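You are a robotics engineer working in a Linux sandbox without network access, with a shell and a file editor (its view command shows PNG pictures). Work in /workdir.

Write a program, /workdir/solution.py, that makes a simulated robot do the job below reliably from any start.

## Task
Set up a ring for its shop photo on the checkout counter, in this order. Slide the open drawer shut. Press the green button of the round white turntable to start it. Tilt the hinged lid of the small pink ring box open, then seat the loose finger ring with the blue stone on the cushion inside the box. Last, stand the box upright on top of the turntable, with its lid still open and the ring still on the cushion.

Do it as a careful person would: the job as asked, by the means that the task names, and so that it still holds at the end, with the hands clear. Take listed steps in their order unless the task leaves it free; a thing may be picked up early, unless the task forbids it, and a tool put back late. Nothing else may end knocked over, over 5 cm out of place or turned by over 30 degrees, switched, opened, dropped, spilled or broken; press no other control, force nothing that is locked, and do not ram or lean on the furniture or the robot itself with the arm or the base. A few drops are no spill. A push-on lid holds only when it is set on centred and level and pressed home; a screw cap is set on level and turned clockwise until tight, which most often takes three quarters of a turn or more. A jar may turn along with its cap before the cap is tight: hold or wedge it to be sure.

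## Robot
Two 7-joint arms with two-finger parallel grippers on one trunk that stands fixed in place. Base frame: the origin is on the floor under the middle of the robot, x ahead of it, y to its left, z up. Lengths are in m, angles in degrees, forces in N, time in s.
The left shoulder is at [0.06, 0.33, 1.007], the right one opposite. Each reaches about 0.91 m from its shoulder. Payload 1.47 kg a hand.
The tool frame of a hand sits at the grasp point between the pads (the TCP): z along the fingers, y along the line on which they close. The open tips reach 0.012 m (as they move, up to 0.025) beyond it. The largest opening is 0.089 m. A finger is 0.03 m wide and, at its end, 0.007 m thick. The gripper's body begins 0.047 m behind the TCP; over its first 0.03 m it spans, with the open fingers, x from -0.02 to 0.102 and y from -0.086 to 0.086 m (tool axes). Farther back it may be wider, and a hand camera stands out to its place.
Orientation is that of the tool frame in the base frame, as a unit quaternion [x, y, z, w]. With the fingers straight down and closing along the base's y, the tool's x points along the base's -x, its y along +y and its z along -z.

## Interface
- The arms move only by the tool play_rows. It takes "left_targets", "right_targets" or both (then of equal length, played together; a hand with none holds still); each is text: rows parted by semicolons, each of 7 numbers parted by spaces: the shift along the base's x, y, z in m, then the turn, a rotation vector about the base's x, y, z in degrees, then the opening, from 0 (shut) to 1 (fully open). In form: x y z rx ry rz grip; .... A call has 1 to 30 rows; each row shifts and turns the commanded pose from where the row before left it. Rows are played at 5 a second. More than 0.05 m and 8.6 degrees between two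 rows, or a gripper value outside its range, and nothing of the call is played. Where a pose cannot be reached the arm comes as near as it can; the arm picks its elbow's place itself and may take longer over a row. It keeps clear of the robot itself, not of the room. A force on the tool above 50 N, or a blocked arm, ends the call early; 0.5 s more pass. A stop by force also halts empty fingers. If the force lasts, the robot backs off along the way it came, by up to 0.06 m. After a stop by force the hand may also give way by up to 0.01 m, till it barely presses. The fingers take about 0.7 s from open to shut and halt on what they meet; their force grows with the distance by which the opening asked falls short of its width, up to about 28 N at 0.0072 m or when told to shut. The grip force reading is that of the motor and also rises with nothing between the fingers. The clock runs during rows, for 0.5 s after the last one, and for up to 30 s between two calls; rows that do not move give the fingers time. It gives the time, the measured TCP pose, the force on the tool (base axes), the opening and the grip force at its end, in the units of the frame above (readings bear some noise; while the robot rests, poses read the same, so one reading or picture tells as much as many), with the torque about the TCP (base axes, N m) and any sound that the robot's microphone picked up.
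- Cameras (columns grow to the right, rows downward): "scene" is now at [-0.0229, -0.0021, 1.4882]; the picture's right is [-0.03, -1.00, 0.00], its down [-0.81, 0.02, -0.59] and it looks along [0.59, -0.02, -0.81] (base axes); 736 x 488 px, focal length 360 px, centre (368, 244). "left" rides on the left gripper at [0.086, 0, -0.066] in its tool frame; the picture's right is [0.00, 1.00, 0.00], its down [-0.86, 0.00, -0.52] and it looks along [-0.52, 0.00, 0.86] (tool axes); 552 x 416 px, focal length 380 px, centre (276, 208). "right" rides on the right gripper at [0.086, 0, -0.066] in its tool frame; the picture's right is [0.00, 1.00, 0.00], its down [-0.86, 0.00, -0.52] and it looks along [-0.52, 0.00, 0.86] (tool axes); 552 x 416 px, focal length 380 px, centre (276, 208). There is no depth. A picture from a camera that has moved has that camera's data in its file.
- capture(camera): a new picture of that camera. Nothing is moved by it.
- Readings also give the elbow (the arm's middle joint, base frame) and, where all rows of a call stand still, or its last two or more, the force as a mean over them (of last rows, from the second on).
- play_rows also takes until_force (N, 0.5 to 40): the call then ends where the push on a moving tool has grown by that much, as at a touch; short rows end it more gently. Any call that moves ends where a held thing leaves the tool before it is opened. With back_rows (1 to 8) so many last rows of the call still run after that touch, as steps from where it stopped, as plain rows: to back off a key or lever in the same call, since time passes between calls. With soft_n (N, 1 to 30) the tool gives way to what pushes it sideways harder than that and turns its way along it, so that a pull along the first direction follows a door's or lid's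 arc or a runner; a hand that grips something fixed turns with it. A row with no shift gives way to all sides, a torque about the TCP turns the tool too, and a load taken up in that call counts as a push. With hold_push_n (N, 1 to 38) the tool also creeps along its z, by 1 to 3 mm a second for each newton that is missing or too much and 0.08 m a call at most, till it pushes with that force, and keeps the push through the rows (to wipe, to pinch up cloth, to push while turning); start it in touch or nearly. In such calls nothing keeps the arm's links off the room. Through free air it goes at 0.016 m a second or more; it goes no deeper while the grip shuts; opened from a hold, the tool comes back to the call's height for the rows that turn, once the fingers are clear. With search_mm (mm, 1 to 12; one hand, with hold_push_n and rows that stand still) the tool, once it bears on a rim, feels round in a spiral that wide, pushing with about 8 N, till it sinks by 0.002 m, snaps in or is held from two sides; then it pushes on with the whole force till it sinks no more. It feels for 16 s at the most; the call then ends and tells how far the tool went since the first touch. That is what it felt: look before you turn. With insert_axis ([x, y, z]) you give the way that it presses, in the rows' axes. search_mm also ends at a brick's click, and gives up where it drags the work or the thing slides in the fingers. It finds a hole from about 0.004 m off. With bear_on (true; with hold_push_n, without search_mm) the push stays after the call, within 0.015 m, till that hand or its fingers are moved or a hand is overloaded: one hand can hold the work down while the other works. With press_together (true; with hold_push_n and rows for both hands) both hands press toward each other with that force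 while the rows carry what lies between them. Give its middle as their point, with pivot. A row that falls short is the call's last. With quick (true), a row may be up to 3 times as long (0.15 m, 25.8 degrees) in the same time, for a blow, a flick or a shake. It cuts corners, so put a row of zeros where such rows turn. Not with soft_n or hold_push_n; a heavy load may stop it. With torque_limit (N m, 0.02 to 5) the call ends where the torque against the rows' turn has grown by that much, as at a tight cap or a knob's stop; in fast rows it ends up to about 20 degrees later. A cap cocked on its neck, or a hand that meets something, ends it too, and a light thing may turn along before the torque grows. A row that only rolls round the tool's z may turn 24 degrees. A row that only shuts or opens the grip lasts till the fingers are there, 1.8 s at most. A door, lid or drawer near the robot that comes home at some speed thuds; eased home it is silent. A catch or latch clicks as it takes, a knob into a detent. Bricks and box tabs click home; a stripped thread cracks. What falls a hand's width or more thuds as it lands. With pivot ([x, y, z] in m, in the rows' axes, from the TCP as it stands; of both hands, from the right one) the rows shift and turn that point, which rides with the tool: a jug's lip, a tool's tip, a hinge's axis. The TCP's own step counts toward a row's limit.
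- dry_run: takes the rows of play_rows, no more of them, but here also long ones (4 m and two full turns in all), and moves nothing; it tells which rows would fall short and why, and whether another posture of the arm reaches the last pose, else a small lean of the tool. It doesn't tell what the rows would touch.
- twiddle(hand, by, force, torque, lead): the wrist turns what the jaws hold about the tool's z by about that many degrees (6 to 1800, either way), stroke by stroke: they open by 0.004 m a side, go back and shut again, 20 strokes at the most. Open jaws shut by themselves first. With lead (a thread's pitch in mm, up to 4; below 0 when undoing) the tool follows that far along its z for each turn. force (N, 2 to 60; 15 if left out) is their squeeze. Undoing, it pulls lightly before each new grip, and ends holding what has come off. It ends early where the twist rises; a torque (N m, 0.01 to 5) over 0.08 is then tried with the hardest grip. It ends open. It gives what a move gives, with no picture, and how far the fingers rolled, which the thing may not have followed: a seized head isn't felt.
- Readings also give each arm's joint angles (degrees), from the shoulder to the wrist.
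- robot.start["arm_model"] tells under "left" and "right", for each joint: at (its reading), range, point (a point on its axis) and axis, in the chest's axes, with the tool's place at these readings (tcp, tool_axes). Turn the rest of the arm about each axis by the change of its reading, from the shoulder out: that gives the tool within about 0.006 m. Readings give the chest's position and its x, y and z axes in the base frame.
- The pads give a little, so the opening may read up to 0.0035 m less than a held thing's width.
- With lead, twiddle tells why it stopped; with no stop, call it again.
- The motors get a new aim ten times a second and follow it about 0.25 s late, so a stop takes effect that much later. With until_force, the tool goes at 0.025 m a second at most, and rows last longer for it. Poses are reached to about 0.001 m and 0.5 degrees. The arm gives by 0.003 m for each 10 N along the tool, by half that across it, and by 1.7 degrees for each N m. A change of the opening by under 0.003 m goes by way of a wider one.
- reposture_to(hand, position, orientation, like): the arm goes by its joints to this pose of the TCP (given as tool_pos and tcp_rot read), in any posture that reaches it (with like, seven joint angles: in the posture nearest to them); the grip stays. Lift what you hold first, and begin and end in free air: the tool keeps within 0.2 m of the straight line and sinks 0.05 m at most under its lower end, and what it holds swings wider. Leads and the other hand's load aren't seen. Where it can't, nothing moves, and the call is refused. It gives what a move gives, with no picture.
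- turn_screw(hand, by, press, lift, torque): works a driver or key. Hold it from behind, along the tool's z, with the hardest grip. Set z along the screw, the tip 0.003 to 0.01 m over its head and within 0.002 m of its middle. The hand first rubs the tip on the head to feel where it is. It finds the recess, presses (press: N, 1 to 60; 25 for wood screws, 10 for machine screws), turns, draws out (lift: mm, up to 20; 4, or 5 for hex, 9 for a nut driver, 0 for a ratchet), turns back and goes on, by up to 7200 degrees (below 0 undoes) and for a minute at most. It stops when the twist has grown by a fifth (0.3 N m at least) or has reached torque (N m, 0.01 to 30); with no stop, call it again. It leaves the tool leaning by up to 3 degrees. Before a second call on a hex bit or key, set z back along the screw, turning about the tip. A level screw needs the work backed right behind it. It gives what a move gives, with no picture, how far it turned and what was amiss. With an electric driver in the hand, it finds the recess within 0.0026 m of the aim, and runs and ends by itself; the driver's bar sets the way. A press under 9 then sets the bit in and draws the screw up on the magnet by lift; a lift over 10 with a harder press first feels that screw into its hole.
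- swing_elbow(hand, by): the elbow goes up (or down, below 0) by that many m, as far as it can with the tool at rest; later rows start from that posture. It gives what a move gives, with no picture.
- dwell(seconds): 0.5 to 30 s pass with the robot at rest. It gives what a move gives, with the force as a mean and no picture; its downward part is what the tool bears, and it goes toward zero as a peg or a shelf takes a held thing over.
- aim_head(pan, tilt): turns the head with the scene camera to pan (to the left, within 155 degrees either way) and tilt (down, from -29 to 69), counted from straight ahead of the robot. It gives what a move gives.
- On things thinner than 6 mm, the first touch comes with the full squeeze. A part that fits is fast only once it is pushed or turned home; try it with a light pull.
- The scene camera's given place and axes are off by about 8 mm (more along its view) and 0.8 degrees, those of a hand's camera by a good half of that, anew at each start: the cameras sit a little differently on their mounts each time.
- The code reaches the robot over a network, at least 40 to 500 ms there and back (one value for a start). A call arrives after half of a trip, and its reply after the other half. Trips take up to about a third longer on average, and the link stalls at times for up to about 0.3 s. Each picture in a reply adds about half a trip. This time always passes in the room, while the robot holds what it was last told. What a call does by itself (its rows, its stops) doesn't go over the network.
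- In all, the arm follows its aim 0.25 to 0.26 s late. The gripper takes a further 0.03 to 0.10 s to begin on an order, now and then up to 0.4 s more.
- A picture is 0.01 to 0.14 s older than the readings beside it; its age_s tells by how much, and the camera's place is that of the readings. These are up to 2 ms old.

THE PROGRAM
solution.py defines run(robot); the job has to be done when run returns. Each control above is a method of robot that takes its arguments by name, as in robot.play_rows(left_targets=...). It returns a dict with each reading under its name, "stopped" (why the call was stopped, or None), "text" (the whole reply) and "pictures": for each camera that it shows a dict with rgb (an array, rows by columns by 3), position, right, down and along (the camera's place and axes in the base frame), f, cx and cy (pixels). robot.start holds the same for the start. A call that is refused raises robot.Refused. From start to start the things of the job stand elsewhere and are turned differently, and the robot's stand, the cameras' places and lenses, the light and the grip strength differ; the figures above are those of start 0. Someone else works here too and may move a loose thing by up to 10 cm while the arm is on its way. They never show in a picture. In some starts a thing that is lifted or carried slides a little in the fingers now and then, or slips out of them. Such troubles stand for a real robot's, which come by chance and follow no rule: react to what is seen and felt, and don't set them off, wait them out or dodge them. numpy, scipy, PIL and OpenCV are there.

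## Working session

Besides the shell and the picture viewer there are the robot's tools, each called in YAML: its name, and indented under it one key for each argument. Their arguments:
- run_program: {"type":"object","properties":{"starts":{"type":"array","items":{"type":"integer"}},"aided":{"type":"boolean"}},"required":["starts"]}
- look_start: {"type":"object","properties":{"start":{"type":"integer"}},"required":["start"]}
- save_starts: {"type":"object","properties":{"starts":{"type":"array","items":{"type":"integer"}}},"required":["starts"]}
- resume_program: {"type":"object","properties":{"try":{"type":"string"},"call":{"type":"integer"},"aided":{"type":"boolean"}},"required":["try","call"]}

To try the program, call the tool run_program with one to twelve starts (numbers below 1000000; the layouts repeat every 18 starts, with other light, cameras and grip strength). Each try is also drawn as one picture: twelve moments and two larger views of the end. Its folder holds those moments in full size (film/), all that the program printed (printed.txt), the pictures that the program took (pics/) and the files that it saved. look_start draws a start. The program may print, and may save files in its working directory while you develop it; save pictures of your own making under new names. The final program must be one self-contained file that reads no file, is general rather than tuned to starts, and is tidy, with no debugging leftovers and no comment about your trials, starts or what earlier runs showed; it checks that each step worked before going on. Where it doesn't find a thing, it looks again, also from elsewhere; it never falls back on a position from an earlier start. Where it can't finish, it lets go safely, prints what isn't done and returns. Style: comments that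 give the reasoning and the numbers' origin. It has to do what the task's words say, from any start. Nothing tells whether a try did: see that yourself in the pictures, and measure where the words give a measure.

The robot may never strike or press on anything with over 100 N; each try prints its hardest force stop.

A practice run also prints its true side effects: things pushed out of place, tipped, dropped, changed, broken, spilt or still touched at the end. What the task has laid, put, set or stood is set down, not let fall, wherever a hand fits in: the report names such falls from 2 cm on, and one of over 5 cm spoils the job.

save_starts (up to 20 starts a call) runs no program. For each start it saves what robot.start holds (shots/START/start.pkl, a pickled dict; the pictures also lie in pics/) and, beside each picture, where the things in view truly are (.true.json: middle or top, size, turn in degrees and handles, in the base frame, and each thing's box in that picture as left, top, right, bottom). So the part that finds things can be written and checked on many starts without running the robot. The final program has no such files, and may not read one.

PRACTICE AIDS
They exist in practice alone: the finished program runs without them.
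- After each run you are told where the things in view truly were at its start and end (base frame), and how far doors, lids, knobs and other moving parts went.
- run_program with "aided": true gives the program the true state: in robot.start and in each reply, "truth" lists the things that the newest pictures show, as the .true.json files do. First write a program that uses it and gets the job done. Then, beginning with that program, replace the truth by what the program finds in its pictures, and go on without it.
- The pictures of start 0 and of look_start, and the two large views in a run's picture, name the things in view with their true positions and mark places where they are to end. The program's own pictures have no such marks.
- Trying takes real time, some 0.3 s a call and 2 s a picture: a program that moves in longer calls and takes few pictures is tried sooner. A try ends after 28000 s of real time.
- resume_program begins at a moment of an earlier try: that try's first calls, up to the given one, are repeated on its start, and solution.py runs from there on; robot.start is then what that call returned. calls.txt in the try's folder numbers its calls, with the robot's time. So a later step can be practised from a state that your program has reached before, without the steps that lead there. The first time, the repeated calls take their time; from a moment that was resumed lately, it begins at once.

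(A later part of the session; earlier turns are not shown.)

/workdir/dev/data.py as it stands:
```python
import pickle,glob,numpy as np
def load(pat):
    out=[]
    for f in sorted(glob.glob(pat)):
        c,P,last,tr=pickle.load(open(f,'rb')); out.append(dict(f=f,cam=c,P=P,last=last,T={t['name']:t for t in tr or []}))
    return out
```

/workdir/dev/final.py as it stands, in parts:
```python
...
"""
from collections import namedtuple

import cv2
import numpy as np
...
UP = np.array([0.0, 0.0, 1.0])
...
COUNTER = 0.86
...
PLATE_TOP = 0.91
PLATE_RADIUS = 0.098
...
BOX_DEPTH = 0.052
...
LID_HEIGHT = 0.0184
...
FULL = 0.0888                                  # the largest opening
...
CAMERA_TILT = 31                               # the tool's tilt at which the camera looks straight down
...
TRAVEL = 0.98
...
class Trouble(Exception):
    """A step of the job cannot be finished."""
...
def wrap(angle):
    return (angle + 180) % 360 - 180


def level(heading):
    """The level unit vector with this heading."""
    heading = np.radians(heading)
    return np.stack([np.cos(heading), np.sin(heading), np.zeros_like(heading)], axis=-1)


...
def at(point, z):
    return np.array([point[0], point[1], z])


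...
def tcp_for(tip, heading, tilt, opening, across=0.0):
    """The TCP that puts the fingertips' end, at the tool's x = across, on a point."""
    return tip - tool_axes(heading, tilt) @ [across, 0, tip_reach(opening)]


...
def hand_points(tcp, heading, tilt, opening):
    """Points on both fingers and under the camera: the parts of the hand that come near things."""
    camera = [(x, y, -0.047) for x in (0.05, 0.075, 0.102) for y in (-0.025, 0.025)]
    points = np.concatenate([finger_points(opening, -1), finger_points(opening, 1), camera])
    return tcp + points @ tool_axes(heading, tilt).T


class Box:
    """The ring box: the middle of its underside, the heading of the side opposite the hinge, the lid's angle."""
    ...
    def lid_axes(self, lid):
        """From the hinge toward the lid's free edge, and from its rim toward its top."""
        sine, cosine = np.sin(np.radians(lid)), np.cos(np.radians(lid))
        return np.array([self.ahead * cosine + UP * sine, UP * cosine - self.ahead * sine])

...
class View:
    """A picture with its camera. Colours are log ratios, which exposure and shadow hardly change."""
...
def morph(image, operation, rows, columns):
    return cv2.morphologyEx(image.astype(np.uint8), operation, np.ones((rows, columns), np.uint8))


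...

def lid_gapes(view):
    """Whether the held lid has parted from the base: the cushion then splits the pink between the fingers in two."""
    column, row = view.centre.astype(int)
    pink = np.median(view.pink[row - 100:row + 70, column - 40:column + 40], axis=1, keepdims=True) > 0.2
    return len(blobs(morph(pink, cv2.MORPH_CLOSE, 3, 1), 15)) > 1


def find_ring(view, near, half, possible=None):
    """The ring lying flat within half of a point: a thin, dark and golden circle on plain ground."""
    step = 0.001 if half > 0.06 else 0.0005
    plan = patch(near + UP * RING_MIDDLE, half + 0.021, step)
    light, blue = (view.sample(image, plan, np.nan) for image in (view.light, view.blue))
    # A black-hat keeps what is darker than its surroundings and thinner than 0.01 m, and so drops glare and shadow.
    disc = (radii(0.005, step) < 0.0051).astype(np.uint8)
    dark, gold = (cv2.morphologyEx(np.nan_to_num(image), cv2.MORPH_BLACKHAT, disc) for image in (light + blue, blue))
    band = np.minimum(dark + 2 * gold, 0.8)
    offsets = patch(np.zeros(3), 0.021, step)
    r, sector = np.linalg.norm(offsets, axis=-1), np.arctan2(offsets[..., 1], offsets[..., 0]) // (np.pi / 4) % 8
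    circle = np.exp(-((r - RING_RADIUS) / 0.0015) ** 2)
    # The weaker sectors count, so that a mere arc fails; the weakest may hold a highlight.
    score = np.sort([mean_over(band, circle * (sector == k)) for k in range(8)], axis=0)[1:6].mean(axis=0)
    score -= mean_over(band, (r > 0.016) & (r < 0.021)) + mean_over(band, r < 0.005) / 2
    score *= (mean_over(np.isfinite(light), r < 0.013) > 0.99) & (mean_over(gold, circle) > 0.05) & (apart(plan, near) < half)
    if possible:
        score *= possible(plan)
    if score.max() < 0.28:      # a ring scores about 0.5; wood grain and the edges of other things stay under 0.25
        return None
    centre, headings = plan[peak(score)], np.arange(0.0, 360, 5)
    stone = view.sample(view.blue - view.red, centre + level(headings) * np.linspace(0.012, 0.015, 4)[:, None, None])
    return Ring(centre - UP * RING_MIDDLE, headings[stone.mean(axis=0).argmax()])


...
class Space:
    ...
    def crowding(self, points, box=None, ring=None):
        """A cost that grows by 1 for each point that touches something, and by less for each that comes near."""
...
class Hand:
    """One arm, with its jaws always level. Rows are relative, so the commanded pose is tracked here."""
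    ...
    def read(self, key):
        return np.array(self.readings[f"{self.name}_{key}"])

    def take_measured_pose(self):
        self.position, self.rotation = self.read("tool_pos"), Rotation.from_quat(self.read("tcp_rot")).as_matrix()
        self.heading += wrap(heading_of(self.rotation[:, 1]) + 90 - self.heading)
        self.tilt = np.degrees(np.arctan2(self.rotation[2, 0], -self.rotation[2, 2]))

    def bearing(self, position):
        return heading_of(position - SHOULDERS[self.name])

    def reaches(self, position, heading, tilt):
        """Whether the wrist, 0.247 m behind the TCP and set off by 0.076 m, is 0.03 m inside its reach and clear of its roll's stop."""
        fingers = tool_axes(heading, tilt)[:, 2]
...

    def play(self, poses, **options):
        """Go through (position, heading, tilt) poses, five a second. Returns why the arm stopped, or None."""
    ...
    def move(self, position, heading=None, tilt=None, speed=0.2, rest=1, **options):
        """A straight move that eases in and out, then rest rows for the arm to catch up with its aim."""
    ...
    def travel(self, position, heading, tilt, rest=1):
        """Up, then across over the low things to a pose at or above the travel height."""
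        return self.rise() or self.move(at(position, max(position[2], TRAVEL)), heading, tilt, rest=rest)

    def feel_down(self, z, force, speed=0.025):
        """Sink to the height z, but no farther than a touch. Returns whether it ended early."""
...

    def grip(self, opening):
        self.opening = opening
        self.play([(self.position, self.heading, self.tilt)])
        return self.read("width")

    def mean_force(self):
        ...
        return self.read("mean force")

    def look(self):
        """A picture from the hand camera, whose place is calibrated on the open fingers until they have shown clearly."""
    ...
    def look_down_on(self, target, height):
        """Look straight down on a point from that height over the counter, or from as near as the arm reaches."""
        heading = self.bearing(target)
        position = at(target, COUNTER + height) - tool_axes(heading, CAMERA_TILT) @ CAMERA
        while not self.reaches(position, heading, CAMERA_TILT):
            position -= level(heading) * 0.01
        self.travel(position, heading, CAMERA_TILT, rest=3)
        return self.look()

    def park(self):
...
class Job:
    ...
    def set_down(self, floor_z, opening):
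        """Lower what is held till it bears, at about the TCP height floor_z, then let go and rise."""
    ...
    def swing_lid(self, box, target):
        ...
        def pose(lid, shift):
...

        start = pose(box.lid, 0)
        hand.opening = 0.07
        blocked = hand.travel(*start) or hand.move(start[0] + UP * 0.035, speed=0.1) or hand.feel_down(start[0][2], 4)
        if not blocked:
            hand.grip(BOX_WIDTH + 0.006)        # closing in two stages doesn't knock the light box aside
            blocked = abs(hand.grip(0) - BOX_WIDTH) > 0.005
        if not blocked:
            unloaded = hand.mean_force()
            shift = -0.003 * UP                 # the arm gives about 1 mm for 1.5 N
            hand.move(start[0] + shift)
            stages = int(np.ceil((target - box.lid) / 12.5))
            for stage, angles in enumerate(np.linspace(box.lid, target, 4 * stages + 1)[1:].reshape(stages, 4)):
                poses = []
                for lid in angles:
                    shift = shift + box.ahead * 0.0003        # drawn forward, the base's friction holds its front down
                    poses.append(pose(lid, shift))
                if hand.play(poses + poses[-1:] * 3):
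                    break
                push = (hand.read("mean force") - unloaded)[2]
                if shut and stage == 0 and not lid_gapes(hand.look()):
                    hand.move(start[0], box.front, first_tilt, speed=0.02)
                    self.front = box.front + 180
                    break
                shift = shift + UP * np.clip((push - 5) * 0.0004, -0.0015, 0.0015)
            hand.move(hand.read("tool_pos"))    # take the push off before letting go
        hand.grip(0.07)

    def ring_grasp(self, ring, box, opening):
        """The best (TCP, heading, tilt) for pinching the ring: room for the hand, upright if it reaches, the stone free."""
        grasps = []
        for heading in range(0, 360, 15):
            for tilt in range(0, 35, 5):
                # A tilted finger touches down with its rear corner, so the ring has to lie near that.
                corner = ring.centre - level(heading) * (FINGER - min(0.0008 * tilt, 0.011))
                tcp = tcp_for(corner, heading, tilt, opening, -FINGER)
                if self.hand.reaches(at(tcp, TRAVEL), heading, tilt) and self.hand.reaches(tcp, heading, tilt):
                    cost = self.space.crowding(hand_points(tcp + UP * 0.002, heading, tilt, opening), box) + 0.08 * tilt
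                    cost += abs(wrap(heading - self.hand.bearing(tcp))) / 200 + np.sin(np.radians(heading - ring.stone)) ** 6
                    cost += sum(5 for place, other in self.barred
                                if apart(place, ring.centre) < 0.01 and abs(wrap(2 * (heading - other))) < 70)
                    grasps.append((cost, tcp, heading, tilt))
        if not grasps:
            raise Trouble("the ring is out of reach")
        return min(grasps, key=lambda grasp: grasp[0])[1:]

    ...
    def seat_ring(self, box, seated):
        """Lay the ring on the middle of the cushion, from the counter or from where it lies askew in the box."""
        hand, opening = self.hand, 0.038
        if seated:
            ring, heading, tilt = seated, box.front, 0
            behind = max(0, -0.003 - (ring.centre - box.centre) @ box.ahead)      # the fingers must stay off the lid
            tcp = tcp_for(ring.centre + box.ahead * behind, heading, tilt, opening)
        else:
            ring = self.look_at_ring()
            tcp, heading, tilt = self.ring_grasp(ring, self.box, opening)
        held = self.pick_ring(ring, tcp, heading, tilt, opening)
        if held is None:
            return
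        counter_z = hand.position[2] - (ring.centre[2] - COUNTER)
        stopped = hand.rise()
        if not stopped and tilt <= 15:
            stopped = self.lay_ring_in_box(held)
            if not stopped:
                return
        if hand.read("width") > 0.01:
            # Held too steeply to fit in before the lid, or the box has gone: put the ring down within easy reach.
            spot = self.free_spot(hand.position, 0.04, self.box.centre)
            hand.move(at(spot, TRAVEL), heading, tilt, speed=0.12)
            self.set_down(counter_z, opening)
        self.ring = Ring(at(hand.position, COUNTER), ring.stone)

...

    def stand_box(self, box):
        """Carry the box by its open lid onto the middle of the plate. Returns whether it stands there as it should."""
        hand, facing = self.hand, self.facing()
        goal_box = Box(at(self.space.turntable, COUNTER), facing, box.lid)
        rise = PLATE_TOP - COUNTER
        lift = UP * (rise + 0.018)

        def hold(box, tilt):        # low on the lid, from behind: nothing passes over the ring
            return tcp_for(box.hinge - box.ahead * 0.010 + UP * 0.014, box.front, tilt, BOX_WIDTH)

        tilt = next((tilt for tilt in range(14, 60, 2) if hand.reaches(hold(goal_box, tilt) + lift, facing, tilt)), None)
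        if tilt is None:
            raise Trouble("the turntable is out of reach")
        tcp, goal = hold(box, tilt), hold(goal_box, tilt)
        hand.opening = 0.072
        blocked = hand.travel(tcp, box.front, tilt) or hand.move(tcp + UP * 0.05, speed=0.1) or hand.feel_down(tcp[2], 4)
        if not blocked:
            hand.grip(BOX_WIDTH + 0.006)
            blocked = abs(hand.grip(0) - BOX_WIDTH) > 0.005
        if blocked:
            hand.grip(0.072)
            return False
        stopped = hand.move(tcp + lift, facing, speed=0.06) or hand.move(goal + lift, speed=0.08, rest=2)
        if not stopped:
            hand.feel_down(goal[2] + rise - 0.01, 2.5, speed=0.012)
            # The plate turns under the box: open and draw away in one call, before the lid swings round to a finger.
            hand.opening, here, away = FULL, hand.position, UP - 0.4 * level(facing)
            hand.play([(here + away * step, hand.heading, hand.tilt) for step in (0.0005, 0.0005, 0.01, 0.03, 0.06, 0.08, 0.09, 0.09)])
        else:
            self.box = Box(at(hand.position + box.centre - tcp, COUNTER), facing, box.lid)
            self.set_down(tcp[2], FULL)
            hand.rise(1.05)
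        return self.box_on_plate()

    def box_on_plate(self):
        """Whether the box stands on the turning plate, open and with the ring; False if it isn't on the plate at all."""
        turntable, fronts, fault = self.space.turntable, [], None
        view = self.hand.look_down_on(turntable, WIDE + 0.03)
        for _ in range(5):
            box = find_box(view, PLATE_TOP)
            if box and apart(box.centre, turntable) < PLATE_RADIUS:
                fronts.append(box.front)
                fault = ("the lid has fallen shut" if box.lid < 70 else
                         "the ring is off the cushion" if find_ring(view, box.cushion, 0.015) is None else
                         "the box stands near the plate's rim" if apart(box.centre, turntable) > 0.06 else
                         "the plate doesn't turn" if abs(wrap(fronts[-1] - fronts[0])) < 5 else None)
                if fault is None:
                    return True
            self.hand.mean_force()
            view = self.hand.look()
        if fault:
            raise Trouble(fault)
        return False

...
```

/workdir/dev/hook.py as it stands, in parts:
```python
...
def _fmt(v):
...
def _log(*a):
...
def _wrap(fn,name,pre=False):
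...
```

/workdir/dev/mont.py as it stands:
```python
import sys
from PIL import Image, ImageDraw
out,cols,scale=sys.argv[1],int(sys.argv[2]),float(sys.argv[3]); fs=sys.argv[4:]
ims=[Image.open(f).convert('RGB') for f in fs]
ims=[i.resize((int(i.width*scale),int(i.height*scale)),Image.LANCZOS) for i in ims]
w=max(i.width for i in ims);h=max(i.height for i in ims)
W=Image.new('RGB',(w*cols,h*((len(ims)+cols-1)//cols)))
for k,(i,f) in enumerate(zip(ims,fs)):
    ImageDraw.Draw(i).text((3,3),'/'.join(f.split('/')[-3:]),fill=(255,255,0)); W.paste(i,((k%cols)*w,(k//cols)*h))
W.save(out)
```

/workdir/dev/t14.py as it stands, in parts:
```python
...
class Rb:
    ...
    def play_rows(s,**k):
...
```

```bash
cd /workdir && python3 - <<'E'
s=open('dev/final.py').read()
def rep(a,b):
    global s
    assert s.count(a)==1,(s.count(a),a); s=s.replace(a,b)
def between(a,b,new):
    global s
    i=s.index(a); j=s.index(b,i); s=s[:i]+new+s[j:]

between('def lid_gapes(view):','def find_ring(','''def find_base_edge(view):
    """With the lid between the fingers, the picture's row at which the base's lower front edge shows."""
    column, row = view.centre.astype(int)
    pink = np.median(view.pink[row - 120:row + 60, column - 40:column + 40], axis=1, keepdims=True) > 0.22
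    return morph(pink, cv2.MORPH_OPEN, 15, 1).argmax()


''')

rep('''        return self.rise() or self.move(at(position, max(position[2], TRAVEL)), heading, tilt, rest=rest)
''','''        stopped = self.rise() or self.move(at(position, max(position[2], TRAVEL)), heading, tilt, rest=rest)
        self.take_measured_pose()       # in free air, so the next move makes up for any error
        return stopped

    def lift_elbow(self):
        """Turns of the hand make the elbow drift sideways and in the end down; put it back on top, the tool staying."""
        joints = self.read("joint angles").tolist()
        if abs(joints[2]) > 20:
            joints[0], joints[2], joints[4] = self.bearing(self.position), 0, 0
            with suppress(self.robot.Refused):
                self.readings = self.robot.reposture_to(hand=self.name, position=self.position.tolist(), like=joints,
                                                        orientation=Rotation.from_matrix(self.rotation).as_quat().tolist())
''')
rep('from collections import namedtuple\n','from collections import namedtuple\nfrom contextlib import suppress\n')
rep('''        self.travel(position, heading, CAMERA_TILT, rest=3)
''','''        self.travel(position, heading, CAMERA_TILT, rest=3)
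        self.lift_elbow()
''')
rep('''        self.play([(self.position, self.heading, self.tilt)])
        return self.read("width")
''','''        self.readings = self.robot.play_rows(**{f"{self.name}_targets": f"0 0 0 0 0 0 {opening / FULL:.4f}"})
        return self.read("width")
''')

between('''            unloaded = hand.mean_force()
''','''    def ring_grasp(''','''            unloaded = hand.mean_force()
            shift = -0.003 * UP                 # the arm gives about 1 mm for 1.5 N
            way = [pose(box.lid, shift)]
            hand.move(*way[0])
            edge = find_base_edge(hand.look()) if shut else None
            stages = int(np.ceil((target - box.lid) / 12.5))
            for stage, angles in enumerate(np.linspace(box.lid, target, 4 * stages + 1)[1:].reshape(stages, 4)):
                for lid in angles:
                    shift = shift + box.ahead * 0.0003        # drawn forward, the base's friction holds its front down
                    way.append(pose(lid, shift))
                if hand.play(way[-4:] + way[-1:] * 3):
                    break
                push = (hand.read("mean force") - unloaded)[2]
                # A base that stays behind moves about 12 pixels in the hand's picture; one that tips along doesn't.
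                wrong_side = shut and stage == 0 and edge - find_base_edge(hand.look()) < 6
                if wrong_side:
                    self.front = box.front + 180
                if wrong_side or push < 1.5:
                    hand.play(way[::-1])
                    break
                shift = shift + UP * np.clip((push - 5) * 0.0004, -0.0015, 0.0015)
            hand.move(hand.read("tool_pos"))    # take the push off before letting go
        hand.grip(0.07)

''')

rep('''        stopped = hand.rise()
        if not stopped and tilt <= 15:
''','''        # First out of the lane beside the turntable, so that a slipping ring can't land on the plate.
        lane_end = self.space.turntable[0] - PLATE_RADIUS - 0.04
        stopped = hand.rise() or hand.position[0] > lane_end and hand.move([lane_end, hand.position[1], TRAVEL], speed=0.12)
        if not stopped and tilt <= 15:
''')

between('    def stand_box(self, box):','    def box_on_plate(self):','''    def stand_box(self, box):
        """Carry the box onto the middle of the plate. Returns whether it stands there as it should.

        The open lid is pinched across its thickness. Should the grip loosen, the box then slides straight
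        down between the fingers, where a hold by its sides would let it swing round and spill the ring.
        """
        hand, facing, opening = self.hand, self.facing(), 0.04
        rise = PLATE_TOP - COUNTER
        lift = UP * (rise + 0.025)        # enough for the box to slide down most of the pads and still clear the rim

        def hold(box, heading, tilt):     # 0.03 m deep, and over a side wall, since the lid is hollow
            tip = box.hinge + (BOX_DEPTH - 0.03, LID_HEIGHT / 2) @ box.lid_axes(box.lid) + level(heading) * 0.013
            return tcp_for(tip, heading, tilt, LID_HEIGHT)

        grasps = []
        for turn in (90, -90):
            heading, placed = box.front + turn, Box(at(self.space.turntable, COUNTER), facing - turn, box.lid)
            for tilt in range(10, 56, 2):
                tcp, goal = hold(box, heading, tilt), hold(placed, facing, tilt)
                if hand.reaches(tcp + lift, heading, tilt) and hand.reaches(goal + lift, facing, tilt):
                    cost = self.space.crowding(hand_points(tcp, heading, tilt, opening)) + 0.1 * tilt
                    grasps.append((cost + abs(wrap(heading - hand.bearing(tcp))) / 100, tcp, goal, heading, tilt))
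        if not grasps:
            raise Trouble("the turntable is out of reach")
        _, tcp, goal, heading, tilt = min(grasps, key=lambda grasp: grasp[0])
        hand.opening = opening
        blocked = hand.travel(tcp + UP * 0.06, heading, tilt) or hand.feel_down(tcp[2], 3)
        if not blocked:
            hand.grip(LID_HEIGHT + 0.009)
            blocked = abs(hand.grip(0) - LID_HEIGHT) > 0.005
        if blocked:
            hand.grip(opening)
            hand.rise(tcp[2] + 0.07)
            return False
        if hand.move(tcp + lift, speed=0.06) or hand.read("width") < 0.01:
            self.set_down(tcp[2], opening)
            return False
        stopped = hand.move(goal + lift, facing, speed=0.08, rest=2)
        if stopped or hand.read("width") < 0.01:
            self.box = Box(at(hand.position, COUNTER), box.front + hand.heading - heading, box.lid)
            self.set_down(tcp[2], FULL)
        else:
            hand.feel_down(goal[2] + rise - 0.01, 2.5, speed=0.012)
            # The plate turns under the box: open and draw away in one call, before the lid swings round to a finger.
            hand.opening, here, away = FULL, hand.position, UP - 0.2 * level(facing)
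            hand.play([(here + away * step, hand.heading, hand.tilt) for step in (0.0005, 0.0005, 0.01, 0.03, 0.06, 0.08, 0.09, 0.09)])
        hand.rise(1.05)
        return self.box_on_plate()

''')
open('dev/final.py','w').write(s)
h=open('dev/hook.py').read()
h=h.replace('lid_gapes','find_base_edge')
h+='''
_fd=Hand.feel_down
def _f(s,z,force,**k):
    if force==2.5: _log('   in-hand',_fmt(s.look()),_fmt(s.position),s.heading,s.tilt)
    return _fd(s,z,force,**k)
Hand.feel_down=_f
Hand.grip=_wrap(Hand.grip,'grip'); 
_le=Hand.lift_elbow
def _l(s):
    a=s.read('joint angles'); _le(s); b=s.read('joint angles')
    if (a!=b).any(): _log('   elbow',b.round().astype(int).tolist(),((s.read('tool_pos')-s.position)*1000).round(1).tolist())
Hand.lift_elbow=_l
'''
open('dev/hook.py','w').write(h)
E
cat dev/final.py dev/hook.py > solution.py; python3 - <<'E'
import sys,pickle,numpy as np
sys.path.insert(0,'/workdir/dev'); from final import *
for n in ['012_start127/v12','013_start146/v11','013_start150/v15','013_start150/v21','013_start150/v63','013_start144/v11','013_start152/v11','013_start155/v12','013_start160/v15','013_start150/v12','013_start150/v18','013_start150/v24']:
    print(n,find_base_edge(View(pickle.load(open(f'/workdir/runs/{n}.pkl','rb')))),end='; ')
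E
sed -n 1,60p dev/t14.py
```

```text
012_start127/v12 76; 013_start146/v11 73; 013_start150/v15 73; 013_start150/v21 68; 013_start150/v63 67; 013_start144/v11 71; 013_start152/v11 81; 013_start155/v12 73; 013_start160/v15 94; 013_start150/v12 85; 013_start150/v18 82; 013_start150/v24 77; import sys,time,pickle; sys.path.insert(0,'dev')
from data import load
from final import *
# dry logic check with a robot that merely follows rows
class Rb:
    Refused=RuntimeError
    def __init__(s): s.start=pickle.load(open('shots/6/start.pkl','rb')); s.r={k:v for k,v in s.start.items() if k!='pictures'}; s.r['stopped']=None; s.r['right_mean force']=[0,0,5]
    def play_rows(s,**k):
        n='left' if 'left_targets' in k else 'right'
        for row in k[n+'_targets'].split(';'):
            v=np.array(row.split(),float); assert np.linalg.norm(v[:3])<=.05 and np.linalg.norm(v[3:6])<=8.6 and 0<=v[6]<=1,v
            s.r[n+'_tool_pos']=np.array(s.r[n+'_tool_pos'])+v[:3]; s.r[n+'_tcp_rot']=(Rotation.from_rotvec(v[3:6],degrees=True)*Rotation.from_quat(s.r[n+'_tcp_rot'])).as_quat(); s.r[n+'_width']=max(v[6]*FULL,s.hold)
        return dict(s.r)
    def dwell(s,seconds): return dict(s.r)
    def capture(s,camera): return {**s.r,'pictures':{camera:D[s.pic]['P']}}
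D={d['f'].split('_')[-1][:-4]:d for d in load('runs/008_start6/v*.pkl')}
rb=Rb(); rb.hold=.05; J=Job(rb); Hand(rb,'left',rb.start).park(); J.hand.park()
J.space=Space(.333,np.array([.67,.05,.91]))
for n in('survey','look0','look1','look2','button','tt1'): v=View(D[n]['P']); J.space.add(v,find_box(v),.006*(n=='survey'))
J.box=B=Box(np.array([.465,.009,.86]),-220.,0); J.ring=R=Ring(np.array([.74,-.099,.86]),150.)
t=time.time(); print(J.move_box(B),J.box.centre,J.front,time.time()-t)
rb.pic='peek'; J.swing_lid(J.box,58); rb.pic='boxheld'; J.swing_lid(J.box,58); print(J.front); J.box=Box(J.box.centre,32.,55.); J.open_lid(J.box); J.box=Box(J.box.centre,32.,95.)
t=time.time(); print(J.ring_grasp(R,J.box,.038),time.time()-t)
rb.hold=.022; rb.pic='ringover'; print(J.lay_ring_in_box(np.array([0,0,.022])))
rb.hold=.05; rb.pic='done1'
try: print(J.stand_box(J.box))
except Trouble as e: print(e)
J.let_go()
```

run_program:
  starts: [146,162,168,152,173,178]

```text
start 146: the program ran to its end; ended at 310 s after 130 calls; force stops 0; side effects: none; picture: runs/017_start146/film.png
truly, at the start (base frame, m): earring cards drawer middle [0.412, 0.047, 0.739], slid to 0.12 (shut 0.0, open 0.338); photo turntable button middle [0.567, 0.05, 0.88], slid to -0.0 (shut 0.0, open 0.002); pink ring box lid middle [0.432, -0.016, 0.895], turned to -0.0 degrees (shut 0.0, open 95.0); blue solitaire ring middle [0.728, -0.097, 0.863], turned -29.0 degrees; pink ring box cushion top [0.432, -0.016, 0.882], turned 91.0 degrees; ring box middle [0.432, -0.016, 0.871], turned 91.0 degrees; photo turntable top [0.67, 0.05, 0.91], turned -90.0 degrees; earring sleeve middle [0.41, -0.23, 0.862], turned -90.0 degrees; rubber stamp middle [0.44, 0.25, 0.899], turned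 -90.0 degrees; bag sealer arm middle [0.625, -0.23, 0.996], turned to 24.0 degrees (shut 24.0, open -1.0); earring sleeve middle [0.41, -0.33, 0.862], turned -90.0 degrees; ink pad middle [0.57, 0.25, 0.868], turned -90.0 degrees; blank gift card middle [0.44, 0.39, 0.86], turned -90.0 degrees; bag sealer middle [0.65, -0.214, 0.907], turned -90.0 degrees; oval drop earring card middle [0.37, -0.17, 0.742], turned -90.0 degrees; three-bead earring card middle [0.37, -0.108, 0.742], turned -90.0 degrees
truly, at the end (base frame, m): earring cards drawer middle [0.532, 0.047, 0.739], slid to -0.0 (shut 0.0, open 0.338); photo turntable button middle [0.568, 0.05, 0.88], slid to -0.0 (shut 0.0, open 0.002); pink ring box lid middle [0.631, 0.057, 0.959], turned to 91.1 degrees (shut 0.0, open 95.0); pink ring box cushion top [0.669, 0.052, 0.932], turned 83.0 degrees; ring box middle [0.669, 0.052, 0.921], turned 83.0 degrees; photo turntable top [0.671, 0.05, 0.91], turned 79.0 degrees; earring sleeve middle [0.41, -0.33, 0.862], turned -90.0 degrees; kraft gift bag middle [0.51, 0.57, 0.924]; blank gift card middle [0.44, 0.39, 0.86], turned -90.0 degrees; earring sleeve middle [0.41, -0.23, 0.862], turned -90.0 degrees; card reader cancel key middle [0.376, -0.704, 0.885], slid to -0.0 (shut 0.0, open 0.002); rubber stamp middle [0.44, 0.25, 0.899], turned -90.0 degrees; card reader five key middle [0.409, -0.72, 0.891], slid to -0.0 (shut 0.0, open 0.002); card reader enter key middle [0.376, -0.737, 0.885], slid to -0.0 (shut 0.0, open 0.002); bag sealer arm middle [0.625, -0.23, 0.996], turned to 24.0 degrees (shut 24.0, open -1.0)
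truly, parts that move: earring cards drawer slides from 0 (shut) to 338 (open) mm: 120 at the start, -0 to 120 on the way, -0 at the end; photo turntable button slides from 0 (shut) to 2 (open) mm: -0 at the start, -0 to 1.4 on the way, -0 at the end; pink ring box lid turns from 0 (shut) to 95 (open) degrees: -0 at the start, -0 to 95 on the way, 91.1 at the end; bag sealer arm turns from 24 (shut) to -1 (open) degrees: 24 at the start, 24 to 24 on the way, 24 at the end; card reader cancel key slides from 0 (shut) to 2 (open) mm: -0 at the start, -0 to -0 on the way, -0 at the end; card reader five key slides from 0 (shut) to 2 (open) mm: -0 at the start, -0 to -0 on the way, -0 at the end; photo turntable plate turns from 0 (shut) to 360 (open) degrees: -0 at the start, -0 to 10363.9 on the way, 10363.9 at the end; stapler arm turns from 0 (shut) to 9 (open) degrees: -0 at the start, -0 to -0 on the way, -0 at the end
Done: the open box stands on the turning turntable with the ring on its cushion.

start 162: the program ran to its end; ended at 404 s after 204 calls; force stops 0; side effects: none; picture: runs/017_start162/film.png
truly, at the start (base frame, m): earring cards drawer middle [0.512, 0.047, 0.739], slid to 0.12 (shut 0.0, open 0.338); photo turntable button middle [0.667, 0.05, 0.88], slid to -0.0 (shut 0.0, open 0.002); pink ring box lid middle [0.483, 0.045, 0.895], turned to -0.0 degrees (shut 0.0, open 95.0); blue solitaire ring middle [0.67, -0.126, 0.863], turned -50.0 degrees; pink ring box cushion top [0.483, 0.045, 0.882], turned -147.0 degrees; ring box middle [0.483, 0.045, 0.871], turned -147.0 degrees; photo turntable top [0.77, 0.05, 0.91], turned -90.0 degrees; earring sleeve middle [0.51, -0.23, 0.862], turned -90.0 degrees;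 rubber stamp middle [0.54, 0.25, 0.899], turned -90.0 degrees; earring sleeve middle [0.51, -0.33, 0.862], turned -90.0 degrees; oval drop earring card middle [0.4, -0.108, 0.742], turned -90.0 degrees; stud earring card middle [0.4, -0.17, 0.742], turned -90.0 degrees; triangle earring card middle [0.4, -0.046, 0.742], turned -90.0 degrees; three-bead earring card middle [0.47, -0.108, 0.742], turned -90.0 degrees; oval drop earring card middle [0.47, -0.17, 0.742], turned -90.0 degrees; four-bead earring card middle [0.47, -0.046, 0.742], turned -90.0 degrees
truly, at the end (base frame, m): earring cards drawer middle [0.632, 0.047, 0.739], slid to -0.0 (shut 0.0, open 0.338); photo turntable button middle [0.667, 0.05, 0.88], slid to -0.0 (shut 0.0, open 0.002); pink ring box lid middle [0.808, 0.039, 0.959], turned to 90.9 degrees (shut 0.0, open 95.0); blue solitaire ring middle [0.774, 0.049, 0.935], turned 34.0 degrees; pink ring box cushion top [0.772, 0.051, 0.932], turned -108.0 degrees; ring box middle [0.772, 0.051, 0.921], turned -108.0 degrees; photo turntable top [0.77, 0.05, 0.91], turned 108.0 degrees; earring sleeve middle [0.51, -0.33, 0.862], turned -90.0 degrees; blank gift card middle [0.54, 0.39, 0.86], turned -90.0 degrees; kraft gift bag middle [0.61, 0.57, 0.924]; earring sleeve middle [0.51, -0.23, 0.862], turned -90.0 degrees
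truly, parts that move: earring cards drawer slides from 0 (shut) to 338 (open) mm: 120 at the start, -0 to 120 on the way, -0 at the end; photo turntable button slides from 0 (shut) to 2 (open) mm: -0 at the start, -0 to 1.7 on the way, -0 at the end; pink ring box lid turns from 0 (shut) to 95 (open) degrees: -0 at the start, -0 to 95 on the way, 90.9 at the end; photo turntable plate turns from 0 (shut) to 360 (open) degrees: -0 at the start, -0 to 15085.6 on the way, 15085.6 at the end; bag sealer arm turns from 24 (shut) to -1 (open) degrees: 24 at the start, 24 to 24 on the way, 24 at the end
Done: the open box stands on the turning turntable with the ring on its cushion.

start 168: the program ran to its end; ended at 400 s after 192 calls; force stops 0; side effects: none; picture: runs/017_start168/film.png
truly, at the start (base frame, m): earring cards drawer middle [0.412, 0.047, 0.739], slid to 0.12 (shut 0.0, open 0.338); photo turntable button middle [0.567, 0.05, 0.88], slid to -0.0 (shut 0.0, open 0.002); pink ring box lid middle [0.465, 0.009, 0.895], turned to -0.0 degrees (shut 0.0, open 95.0); blue solitaire ring middle [0.74, -0.099, 0.863], turned -120.0 degrees; pink ring box cushion top [0.465, 0.009, 0.882], turned -130.0 degrees; ring box middle [0.465, 0.009, 0.871], turned -130.0 degrees; photo turntable top [0.67, 0.05, 0.91], turned -90.0 degrees; earring sleeve middle [0.41, -0.23, 0.862], turned -90.0 degrees; bag sealer arm middle [0.625, -0.23, 0.996], turned to 24.0 degrees (shut 24.0, open -1.0); earring sleeve middle [0.41, -0.33, 0.862], turned -90.0 degrees; rubber stamp middle [0.44, 0.25, 0.899], turned -90.0 degrees; bag sealer middle [0.65, -0.214, 0.907], turned -90.0 degrees; ink pad middle [0.57, 0.25, 0.868], turned -90.0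 degrees; oval drop earring card middle [0.37, -0.17, 0.742], turned -90.0 degrees; three-bead earring card middle [0.37, -0.108, 0.742], turned -90.0 degrees; stud earring card middle [0.3, -0.17, 0.742], turned -90.0 degrees
truly, at the end (base frame, m): earring cards drawer middle [0.532, 0.047, 0.739], slid to -0.0 (shut 0.0, open 0.338); photo turntable button middle [0.569, 0.05, 0.88], slid to -0.0 (shut 0.0, open 0.002); pink ring box lid middle [0.663, 0.012, 0.959], turned to 91.1 degrees (shut 0.0, open 95.0); blue solitaire ring middle [0.67, 0.048, 0.935], turned -42.0 degrees; pink ring box cushion top [0.671, 0.049, 0.932], turned 168.0 degrees; ring box middle [0.671, 0.049, 0.921], turned 168.0 degrees; photo turntable top [0.672, 0.05, 0.91], turned 49.0 degrees; earring sleeve middle [0.41, -0.33, 0.862], turned -90.0 degrees; kraft gift bag middle [0.51, 0.57, 0.924]; blank gift card middle [0.44, 0.39, 0.86], turned -90.0 degrees; earring sleeve middle [0.41, -0.23, 0.862], turned -90.0 degrees; card reader cancel key middle [0.376, -0.704, 0.885], slid to -0.0 (shut 0.0, open 0.002); rubber stamp middle [0.44, 0.25, 0.899], turned -90.0 degrees; card reader five key middle [0.409, -0.72, 0.891], slid to -0.0 (shut 0.0, open 0.002); card reader enter key middle [0.376, -0.737, 0.885], slid to -0.0 (shut 0.0, open 0.002); bag sealer arm middle [0.625, -0.23, 0.996], turned to 24.0 degrees (shut 24.0, open -1.0)
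truly, parts that move: earring cards drawer slides from 0 (shut) to 338 (open) mm: 120 at the start, -0 to 120 on the way, -0 at the end; photo turntable button slides from 0 (shut) to 2 (open) mm: -0 at the start, -0 to 0.8 on the way, -0 at the end; pink ring box lid turns from 0 (shut) to 95 (open) degrees: -0 at the start, -0 to 95 on the way, 91.1 at the end; bag sealer arm turns from 24 (shut) to -1 (open) degrees: 24 at the start, 24 to 24 on the way, 24 at the end; card reader cancel key slides from 0 (shut) to 2 (open) mm: -0 at the start, -0 to -0 on the way, -0 at the end; card reader five key slides from 0 (shut) to 2 (open) mm: -0 at the start, -0 to -0 on the way, -0 at the end; card reader enter key slides from 0 (shut) to 2 (open) mm: -0 at the start, -0 to -0 on the way, -0 at the end; photo turntable plate turns from 0 (shut) to 360 (open) degrees: -0 at the start, -0 to 14678.8 on the way, 14678.8 at the end
Done: the open box stands on the turning turntable with the ring on its cushion.

start 152: the program ran to its end; ended at 315 s after 145 calls; force stops 0; side effects: none; picture: runs/017_start152/film.png
truly, at the start (base frame, m): earring cards drawer middle [0.412, 0.047, 0.739], slid to 0.12 (shut 0.0, open 0.338); photo turntable button middle [0.567, 0.05, 0.88], slid to -0.0 (shut 0.0, open 0.002); pink ring box lid middle [0.356, 0.191, 0.895], turned to -0.0 degrees (shut 0.0, open 95.0); blue solitaire ring middle [0.381, -0.161, 0.863], turned 154.0 degrees; pink ring box cushion top [0.356, 0.191, 0.882], turned -117.0 degrees; ring box middle [0.356, 0.191, 0.871], turned -117.0 degrees; photo turntable top [0.67, 0.05, 0.91], turned -90.0 degrees; bag sealer arm middle [0.625, -0.23, 0.996], turned to 24.0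 degrees (shut 24.0, open -1.0); rubber stamp middle [0.44, 0.25, 0.899], turned -90.0 degrees; photo turntable plate middle [0.67, 0.05, 0.906], turned to -0.0 degrees (shut 0.0, open 360.0); blank gift card middle [0.44, 0.39, 0.86], turned -90.0 degrees; bag sealer middle [0.65, -0.214, 0.907], turned -90.0 degrees; earring sleeve middle [0.41, -0.23, 0.862], turned -90.0 degrees; photo turntable middle [0.67, 0.05, 0.88], turned -90.0 degrees; ink pad middle [0.57, 0.25, 0.868], turned -90.0 degrees; earring sleeve middle [0.41, -0.33, 0.862], turned -90.0 degrees
truly, at the end (base frame, m): earring cards drawer middle [0.532, 0.047, 0.739], slid to -0.0 (shut 0.0, open 0.338); photo turntable button middle [0.567, 0.05, 0.88], slid to -0.0 (shut 0.0, open 0.002); pink ring box lid middle [0.707, 0.038, 0.959], turned to 91.3 degrees (shut 0.0, open 95.0); blue solitaire ring middle [0.667, 0.05, 0.935], turned -133.0 degrees; pink ring box cushion top [0.67, 0.049, 0.932], turned -107.0 degrees; ring box middle [0.67, 0.049, 0.921], turned -107.0 degrees; photo turntable top [0.67, 0.05, 0.91], turned -137.0 degrees; earring sleeve middle [0.41, -0.33, 0.862], turned -90.0 degrees; kraft gift bag middle [0.51, 0.57, 0.924]; blank gift card middle [0.44, 0.39, 0.86], turned -90.0 degrees; earring sleeve middle [0.41, -0.23, 0.862], turned -90.0 degrees; card reader cancel key middle [0.376, -0.704, 0.885], slid to -0.0 (shut 0.0, open 0.002); rubber stamp middle [0.44, 0.25, 0.899], turned -90.0 degrees; card reader five key middle [0.409, -0.72, 0.891], slid to -0.0 (shut 0.0, open 0.002); card reader enter key middle [0.376, -0.737, 0.885], slid to -0.0 (shut 0.0, open 0.002); bag sealer arm middle [0.625, -0.23, 0.996], turned to 24.0 degrees (shut 24.0, open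 -1.0)
truly, parts that move: earring cards drawer slides from 0 (shut) to 338 (open) mm: 120 at the start, -0 to 120 on the way, -0 at the end; photo turntable button slides from 0 (shut) to 2 (open) mm: -0 at the start, -0 to 1.7 on the way, -0 at the end; pink ring box lid turns from 0 (shut) to 95 (open) degrees: -0 at the start, -0 to 95 on the way, 91.3 at the end; bag sealer arm turns from 24 (shut) to -1 (open) degrees: 24 at the start, 24 to 24 on the way, 24 at the end; photo turntable plate turns from 0 (shut) to 360 (open) degrees: -0 at the start, -0 to 10882.5 on the way, 10882.5 at the end; card reader cancel key slides from 0 (shut) to 2 (open) mm: -0 at the start, -0 to -0 on the way, -0 at the end; card reader five key slides from 0 (shut) to 2 (open) mm: -0 at the start, -0 to -0 on the way, -0 at the end; card reader enter key slides from 0 (shut) to 2 (open) mm: -0 at the start, -0 to -0 on the way, -0 at the end
Done: the open box stands on the turning turntable with the ring on its cushion.

start 173: the program ran to its end; ended at 292 s after 145 calls; force stops 0; side effects: none; picture: runs/017_start173/film.png
truly, at the start (base frame, m): earring cards drawer middle [0.562, 0.047, 0.739], slid to 0.12 (shut 0.0, open 0.338); photo turntable button middle [0.717, 0.05, 0.88], slid to -0.0 (shut 0.0, open 0.002); pink ring box lid middle [0.565, -0.131, 0.895], turned to -0.0 degrees (shut 0.0, open 95.0); blue solitaire ring middle [0.638, -0.103, 0.863], turned 82.0 degrees; pink ring box cushion top [0.565, -0.131, 0.882], turned -70.0 degrees; ring box middle [0.565, -0.131, 0.871], turned -70.0 degrees; photo turntable top [0.82, 0.05, 0.91], turned -90.0 degrees; earring sleeve middle [0.56, -0.23, 0.862], turned -90.0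 degrees; earring sleeve middle [0.56, -0.33, 0.862], turned -90.0 degrees; rubber stamp middle [0.59, 0.25, 0.899], turned -90.0 degrees; stud earring card middle [0.45, -0.17, 0.742], turned -90.0 degrees; oval drop earring card middle [0.45, -0.108, 0.742], turned -90.0 degrees; bag sealer arm middle [0.775, -0.23, 0.996], turned to 24.0 degrees (shut 24.0, open -1.0); oval drop earring card middle [0.52, -0.17, 0.742], turned -90.0 degrees; three-bead earring card middle [0.52, -0.108, 0.742], turned -90.0 degrees; kite earring card middle [0.45, 0.078, 0.742], turned -90.0 degrees
truly, at the end (base frame, m): earring cards drawer middle [0.682, 0.047, 0.739], slid to -0.0 (shut 0.0, open 0.338); photo turntable button middle [0.718, 0.05, 0.88], slid to -0.0 (shut 0.0, open 0.002); pink ring box lid middle [0.856, 0.034, 0.959], turned to 90.9 degrees (shut 0.0, open 95.0); pink ring box cushion top [0.822, 0.051, 0.932], turned -116.0 degrees; ring box middle [0.822, 0.051, 0.921], turned -116.0 degrees; photo turntable top [0.821, 0.05, 0.91], turned 54.0 degrees; earring sleeve middle [0.56, -0.33, 0.862], turned -90.0 degrees
truly, parts that move: earring cards drawer slides from 0 (shut) to 338 (open) mm: 120 at the start, -0 to 120 on the way, -0 at the end; photo turntable button slides from 0 (shut) to 2 (open) mm: -0 at the start, -0 to 0.7 on the way, -0 at the end; pink ring box lid turns from 0 (shut) to 95 (open) degrees: -0 at the start, -0 to 95 on the way, 90.9 at the end; bag sealer arm turns from 24 (shut) to -1 (open) degrees: 24 at the start, 24 to 24 on the way, 24 at the end; photo turntable plate turns from 0 (shut) to 360 (open) degrees: -0 at the start, -0 to 9990 on the way, 9990 at the end
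Done: the open box stands on the turning turntable with the ring on its cushion.

start 178: the program ran to its end; ended at 368 s after 156 calls; force stops 0; side effects: none; picture: runs/017_start178/film.png
truly, at the start (base frame, m): earring cards drawer middle [0.462, 0.047, 0.739], slid to 0.12 (shut 0.0, open 0.338); photo turntable button middle [0.617, 0.05, 0.88], slid to -0.0 (shut 0.0, open 0.002); pink ring box lid middle [0.575, 0.098, 0.895], turned to -0.0 degrees (shut 0.0, open 95.0); blue solitaire ring middle [0.492, 0.041, 0.863], turned -146.0 degrees; pink ring box cushion top [0.575, 0.098, 0.882], turned 12.0 degrees; ring box middle [0.575, 0.098, 0.871], turned 12.0 degrees; photo turntable top [0.72, 0.05, 0.91], turned -90.0 degrees; rubber stamp middle [0.49, 0.25, 0.899], turned -90.0 degrees; blank gift card middle [0.49, 0.39, 0.86], turned -90.0 degrees; ink pad middle [0.62, 0.25, 0.868], turned -90.0 degrees; earring sleeve middle [0.46, -0.23, 0.862], turned -90.0 degrees; bag sealer arm middle [0.675, -0.23, 0.996], turned to 24.0 degrees (shut 24.0, open -1.0); three-bead earring card middle [0.42, 0.264, 0.742], turned -90.0 degrees; two-bead earring card middle [0.35, 0.264, 0.742], turned -90.0 degrees; kite earring card middle [0.42, 0.202, 0.742], turned -90.0 degrees; stud earring card middle [0.35, 0.202, 0.742], turned -90.0 degrees
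truly, at the end (base frame, m): earring cards drawer middle [0.582, 0.047, 0.739], slid to -0.0 (shut 0.0, open 0.338); pink ring box lid middle [0.682, 0.056, 0.959], turned to 91.0 degrees (shut 0.0, open 95.0); blue solitaire ring middle [0.718, 0.05, 0.935], turned -141.0 degrees; ring box middle [0.719, 0.049, 0.921], turned 80.0 degrees; earring sleeve middle [0.46, -0.33, 0.862], turned -90.0 degrees; kraft gift bag middle [0.56, 0.57, 0.924]; blank gift card middle [0.49, 0.39, 0.86], turned -90.0 degrees; earring sleeve middle [0.46, -0.23, 0.862], turned -90.0 degrees; card reader cancel key middle [0.426, -0.704, 0.885], slid to -0.0 (shut 0.0, open 0.002); rubber stamp middle [0.49, 0.25, 0.899], turned -90.0 degrees
truly, parts that move: earring cards drawer slides from 0 (shut) to 338 (open) mm: 120 at the start, -0 to 120 on the way, -0 at the end; photo turntable button slides from 0 (shut) to 2 (open) mm: -0 at the start, -0 to 1.4 on the way, -0 at the end; pink ring box lid turns from 0 (shut) to 95 (open) degrees: -0 at the start, -0 to 95 on the way, 91 at the end; bag sealer arm turns from 24 (shut) to -1 (open) degrees: 24 at the start, 24 to 24 on the way, 24 at the end; card reader cancel key slides from 0 (shut) to 2 (open) mm: -0 at the start, -0 to -0 on the way, -0 at the end; card reader five key slides from 0 (shut) to 2 (open) mm: -0 at the start, -0 to -0 on the way, -0 at the end; card reader enter key slides from 0 (shut) to 2 (open) mm: -0 at the start, -0 to -0 on the way, -0 at the end; photo turntable plate turns from 0 (shut) to 360 (open) degrees: -0 at the start, -0 to 11454 on the way, 11454 at the end
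Done: the open box stands on the turning turntable with the ring on its cushion.
```

```bash
cd /workdir && cat > dev/brief.py <<'E'
import sys,re
for d in sys.argv[1:]:
    print('##',d); out=[]; t=0; edges=[]; ctx=''
    L=open(d+'/log.txt').read().split('\n')
    for i,l in enumerate(L):
        m=re.match(r'\s+([\d.]+) \[(.*?)\] (h\S+ t\S+) err \[(.*?)\] F \[(.*?)\] w (\S+) \[(.*?)\] ?(.*)',l)
        if m:
            t=float(m[1]); why=m[8].strip()
            if why and 'as much as was asked' not in why: out.append(f'!!{t:.0f}:{why[:90]}')
            elif why and ctx in('set_down','stand_box','pick_ring','swing_lid','move_box'): out.append(f'touch{float(m[4].split(",")[2])-8*(ctx=="set_down")-10*(ctx=="stand_box")-6*(ctx=="pick_ring"):+.0f}')
            if ctx=='swing_lid' and float(m[6])<0.053: out.append(f'{float(m[5].split(",")[2]):.0f}')
            continue
        m=re.match(r'>> (\w+)',l)
        if m:
            ctx=m[1]
            if ctx in('shut_drawer','look_at_button','move_box','swing_lid','stand_box','let_go'): out.append(f'| {t:.0f}s {ctx}')
            continue
        if l.startswith('<< look_at_box'):
            m=re.search(r'Box\(\[(.*?), (.*?), .*?\],f(.*?),lid(.*?)\),(.*)',l); out.append(f'B({float(m[1]):.3f},{float(m[2]):.3f},f{float(m[3]):.0f},l{float(m[4]):.0f}{"" if "None" in m[5] else "+R"})')
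        elif l.startswith('<< look_at_ring'):
            m=re.search(r'\[(.*?), (.*?),',l); out.append(f'| {t:.0f}s R({float(m[1]):.3f},{float(m[2]):.3f})')
        elif l.startswith('<< ring_grasp'): out.append('g'+l.split('],')[-1].strip(')'))
        elif l.startswith('<< pick_ring') and 'None' in l: out.append('MISSED')
        elif l.startswith('<< lay_ring') and 'None' not in l: out.append('LAYFAIL '+l[22:60])
        elif 'find_base_edge' in l:
            edges.append(int(l.split('=')[-1]))
            if len(edges)%2==0: out.append(f'edge{edges[-2]-edges[-1]:+d}')
        elif '. grip (,0)' in l: out.append('w'+l.split('= ')[-1])
        elif l.startswith('<< plate_turns') and 'False' in l: out.append('NOT-TURNING')
        elif l.startswith('<< box_on_plate') and 'False' in l: out.append('NOT-ON-PLATE')
    print(' '.join(out))
E
python3 dev/brief.py runs/017_*
```

```text
## runs/017_start146
| 9s shut_drawer | 58s look_at_button B(0.433,-0.016,f0,l0) | 90s move_box w0.0502 touch-0 B(0.428,-0.019,f31,l0) | 118s swing_lid w0.0498 6 7 edge+11 4 3 5 7 0 B(0.435,-0.015,f30,l59) | 155s swing_lid w0.0503 7 7 6 8 8 3 B(0.442,-0.012,f30,l95) | 231s R(0.732,-0.096) g45,15 touch+0 w0.0212 touch+2 B(0.442,-0.012,f30,l95+R) | 267s stand_box w0.0177 touch+1
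## runs/017_start152
| 9s shut_drawer | 53s look_at_button B(0.356,0.190,f-27,l0) | 82s move_box w0.05 touch+15 B(0.413,0.128,f32,l0) | 110s swing_lid w0.0502 6 3 edge+5 6 2 B(0.413,0.129,f32,l0) | 140s move_box w0.0519 touch-1 B(0.414,0.131,f33,l0) | 173s swing_lid w0.05 5 5 edge+14 5 5 5 6 2 B(0.420,0.135,f33,l58) | 207s swing_lid w0.0502 6 6 5 4 4 3 B(0.425,0.140,f32,l95) | 245s R(0.380,-0.163) g90,0 touch+0 w0.0222 touch-1 B(0.425,0.140,f32,l95+R) | 277s stand_box w0.0182 touch+1
## runs/017_start162
| 8s shut_drawer | 50s look_at_button B(0.482,0.045,f123,l0) | 77s move_box w0.0523 touch+0 B(0.513,0.020,f28,l0) | 104s swing_lid w0.0497 4 6 edge+8 2 -0 7 0 B(0.514,0.019,f28,l0) | 135s move_box w0.0499 touch+0 B(0.512,0.021,f28,l0) | 158s swing_lid w0.0499 5 4 edge+6 3 0 7 2 B(0.512,0.022,f28,l0) | 191s move_box w0.05 touch+0 B(0.513,0.021,f28,l0) | 214s swing_lid w0.0501 5 6 edge+4 6 -1 B(0.516,0.021,f28,l0) | 240s move_box w0.0521 touch+0 B(0.512,0.021,f28,l0) | 271s swing_lid w0.0501 6 5 edge+15 5 5 5 6 2 B(0.516,0.024,f27,l55) | 303s swing_lid w0.0502 5 3 5 4 4 0 B(0.524,0.028,f27,l93) | 336s R(0.672,-0.125) g90,0 touch+0 w0.0215 touch+0 B(0.523,0.027,f27,l94+R) | 369s stand_box w0.0183 touch+2
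## runs/017_start168
| 9s shut_drawer | 54s look_at_button B(0.465,0.009,f141,l0) | 82s move_box w0.0501 touch+1 B(0.429,0.011,f32,l0) | 109s swing_lid w0.0499 8 6 edge+7 3 0 7 2 B(0.430,0.009,f32,l0) | 143s move_box w0.0495 touch+0 B(0.427,0.010,f33,l0) | 166s swing_lid w0.0501 6 7 edge+4 7 3 B(0.428,0.011,f33,l0) | 194s move_box w0.0523 touch-0 B(0.429,0.010,f32,l0) | 225s swing_lid w0.0498 6 4 edge+13 3 5 4 6 1 B(0.435,0.014,f32,l57) | 259s swing_lid w0.05 9 8 7 6 6 4 B(0.441,0.019,f32,l94) | 297s R(0.745,-0.101) g45,20 touch-0 w0.0252 touch+1 B(0.441,0.019,f32,l94) | 336s R(0.413,0.128) g0,0 touch+0 w0.022 touch-1 B(0.441,0.019,f32,l94+R) | 366s stand_box w0.0179 touch-0
## runs/017_start173
| 8s shut_drawer | 52s look_at_button B(0.565,-0.132,f20,l0) | 77s move_box w0.0519 touch-0 B(0.562,-0.021,f27,l0) | 105s swing_lid w0.0498 6 6 edge+3 5 2 B(0.565,-0.021,f27,l0) | 130s move_box w0.0519 touch+0 B(0.563,-0.012,f27,l0) | 163s swing_lid w0.0499 5 6 edge+8 3 4 6 5 3 B(0.571,-0.010,f26,l56) | 195s swing_lid w0.0498 5 4 4 5 6 2 B(0.577,-0.006,f26,l93) | 229s R(0.636,-0.103) g15,0 touch+0 w0.0215 touch-1 B(0.577,-0.006,f26,l94+R) | 257s stand_box w0.0173 touch+1
## runs/017_start178
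| 9s shut_drawer | 54s look_at_button B(0.575,0.098,f102,l0) | 64s move_box w0.0521 touch+0 | 91s look_at_button B(0.479,-0.069,f30,l0) | 122s move_box w0.05 touch+1 B(0.478,-0.079,f30,l0) | 149s swing_lid w0.05 6 6 edge+5 7 1 B(0.480,-0.078,f30,l0) | 180s move_box w0.0519 touch-0 B(0.479,-0.080,f30,l0) | 214s swing_lid w0.0499 6 6 edge+15 5 4 4 4 1 B(0.486,-0.075,f30,l57) | 253s swing_lid w0.0499 5 5 4 5 6 -0 B(0.493,-0.072,f29,l92) | 290s R(0.495,0.041) g345,0 touch+0 w0.0214 touch-1 B(0.493,-0.072,f29,l93+R) | 324s stand_box w0.0182 touch+1
```

```bash
cd /workdir && grep -h find_base_edge runs/017_start162/log.txt | head -2; grep -h find_base_edge runs/017_start173/log.txt | tail -2; grep -h in-hand runs/017*/log.txt; a=($(grep -h find_base_edge runs/017_start162/log.txt | head -2 | grep -o 'V[0-9]*' | tr V v)); b=($(grep -h find_base_edge runs/017_start173/log.txt | tail -2 | grep -o 'V[0-9]*' | tr V v)); c=$(grep -h in-hand runs/017_start173/log.txt | grep -o 'V[0-9]*' | tr V v); d=$(grep -h in-hand runs/017_start146/log.txt | grep -o 'V[0-9]*' | tr V v); python3 dev/mont.py pics/m.png 3 0.8 runs/017_start162/${a[0]}.png runs/017_start162/${a[1]}.png runs/017_start173/$c.png runs/017_start173/${b[0]}.png runs/017_start173/${b[1]}.png runs/017_start146/$d.png
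```

```text
   . find_base_edge (V11) = 82
   . find_base_edge (V12) = 74
   . find_base_edge (V16) = 58
   . find_base_edge (V17) = 50
   in-hand V27 [0.6579, 0.0853, 1.0029] 31.862333387571667 18.552143310848958
   in-hand V23 [0.6549, 0.0842, 1.003] 31.920876219933206 17.97473076285117
   in-hand V31 [0.7492, 0.0814, 0.9996] 28.22348571236219 35.97247685118505
   in-hand V32 [0.6561, 0.084, 1.0031] 31.87877223374869 17.81767079753309
   in-hand V24 [0.7982, 0.079, 0.9955] 26.504708093003316 49.85621221578761
   in-hand V25 [0.7047, 0.0834, 1.002] 29.959122361335716 26.372815444384234
```

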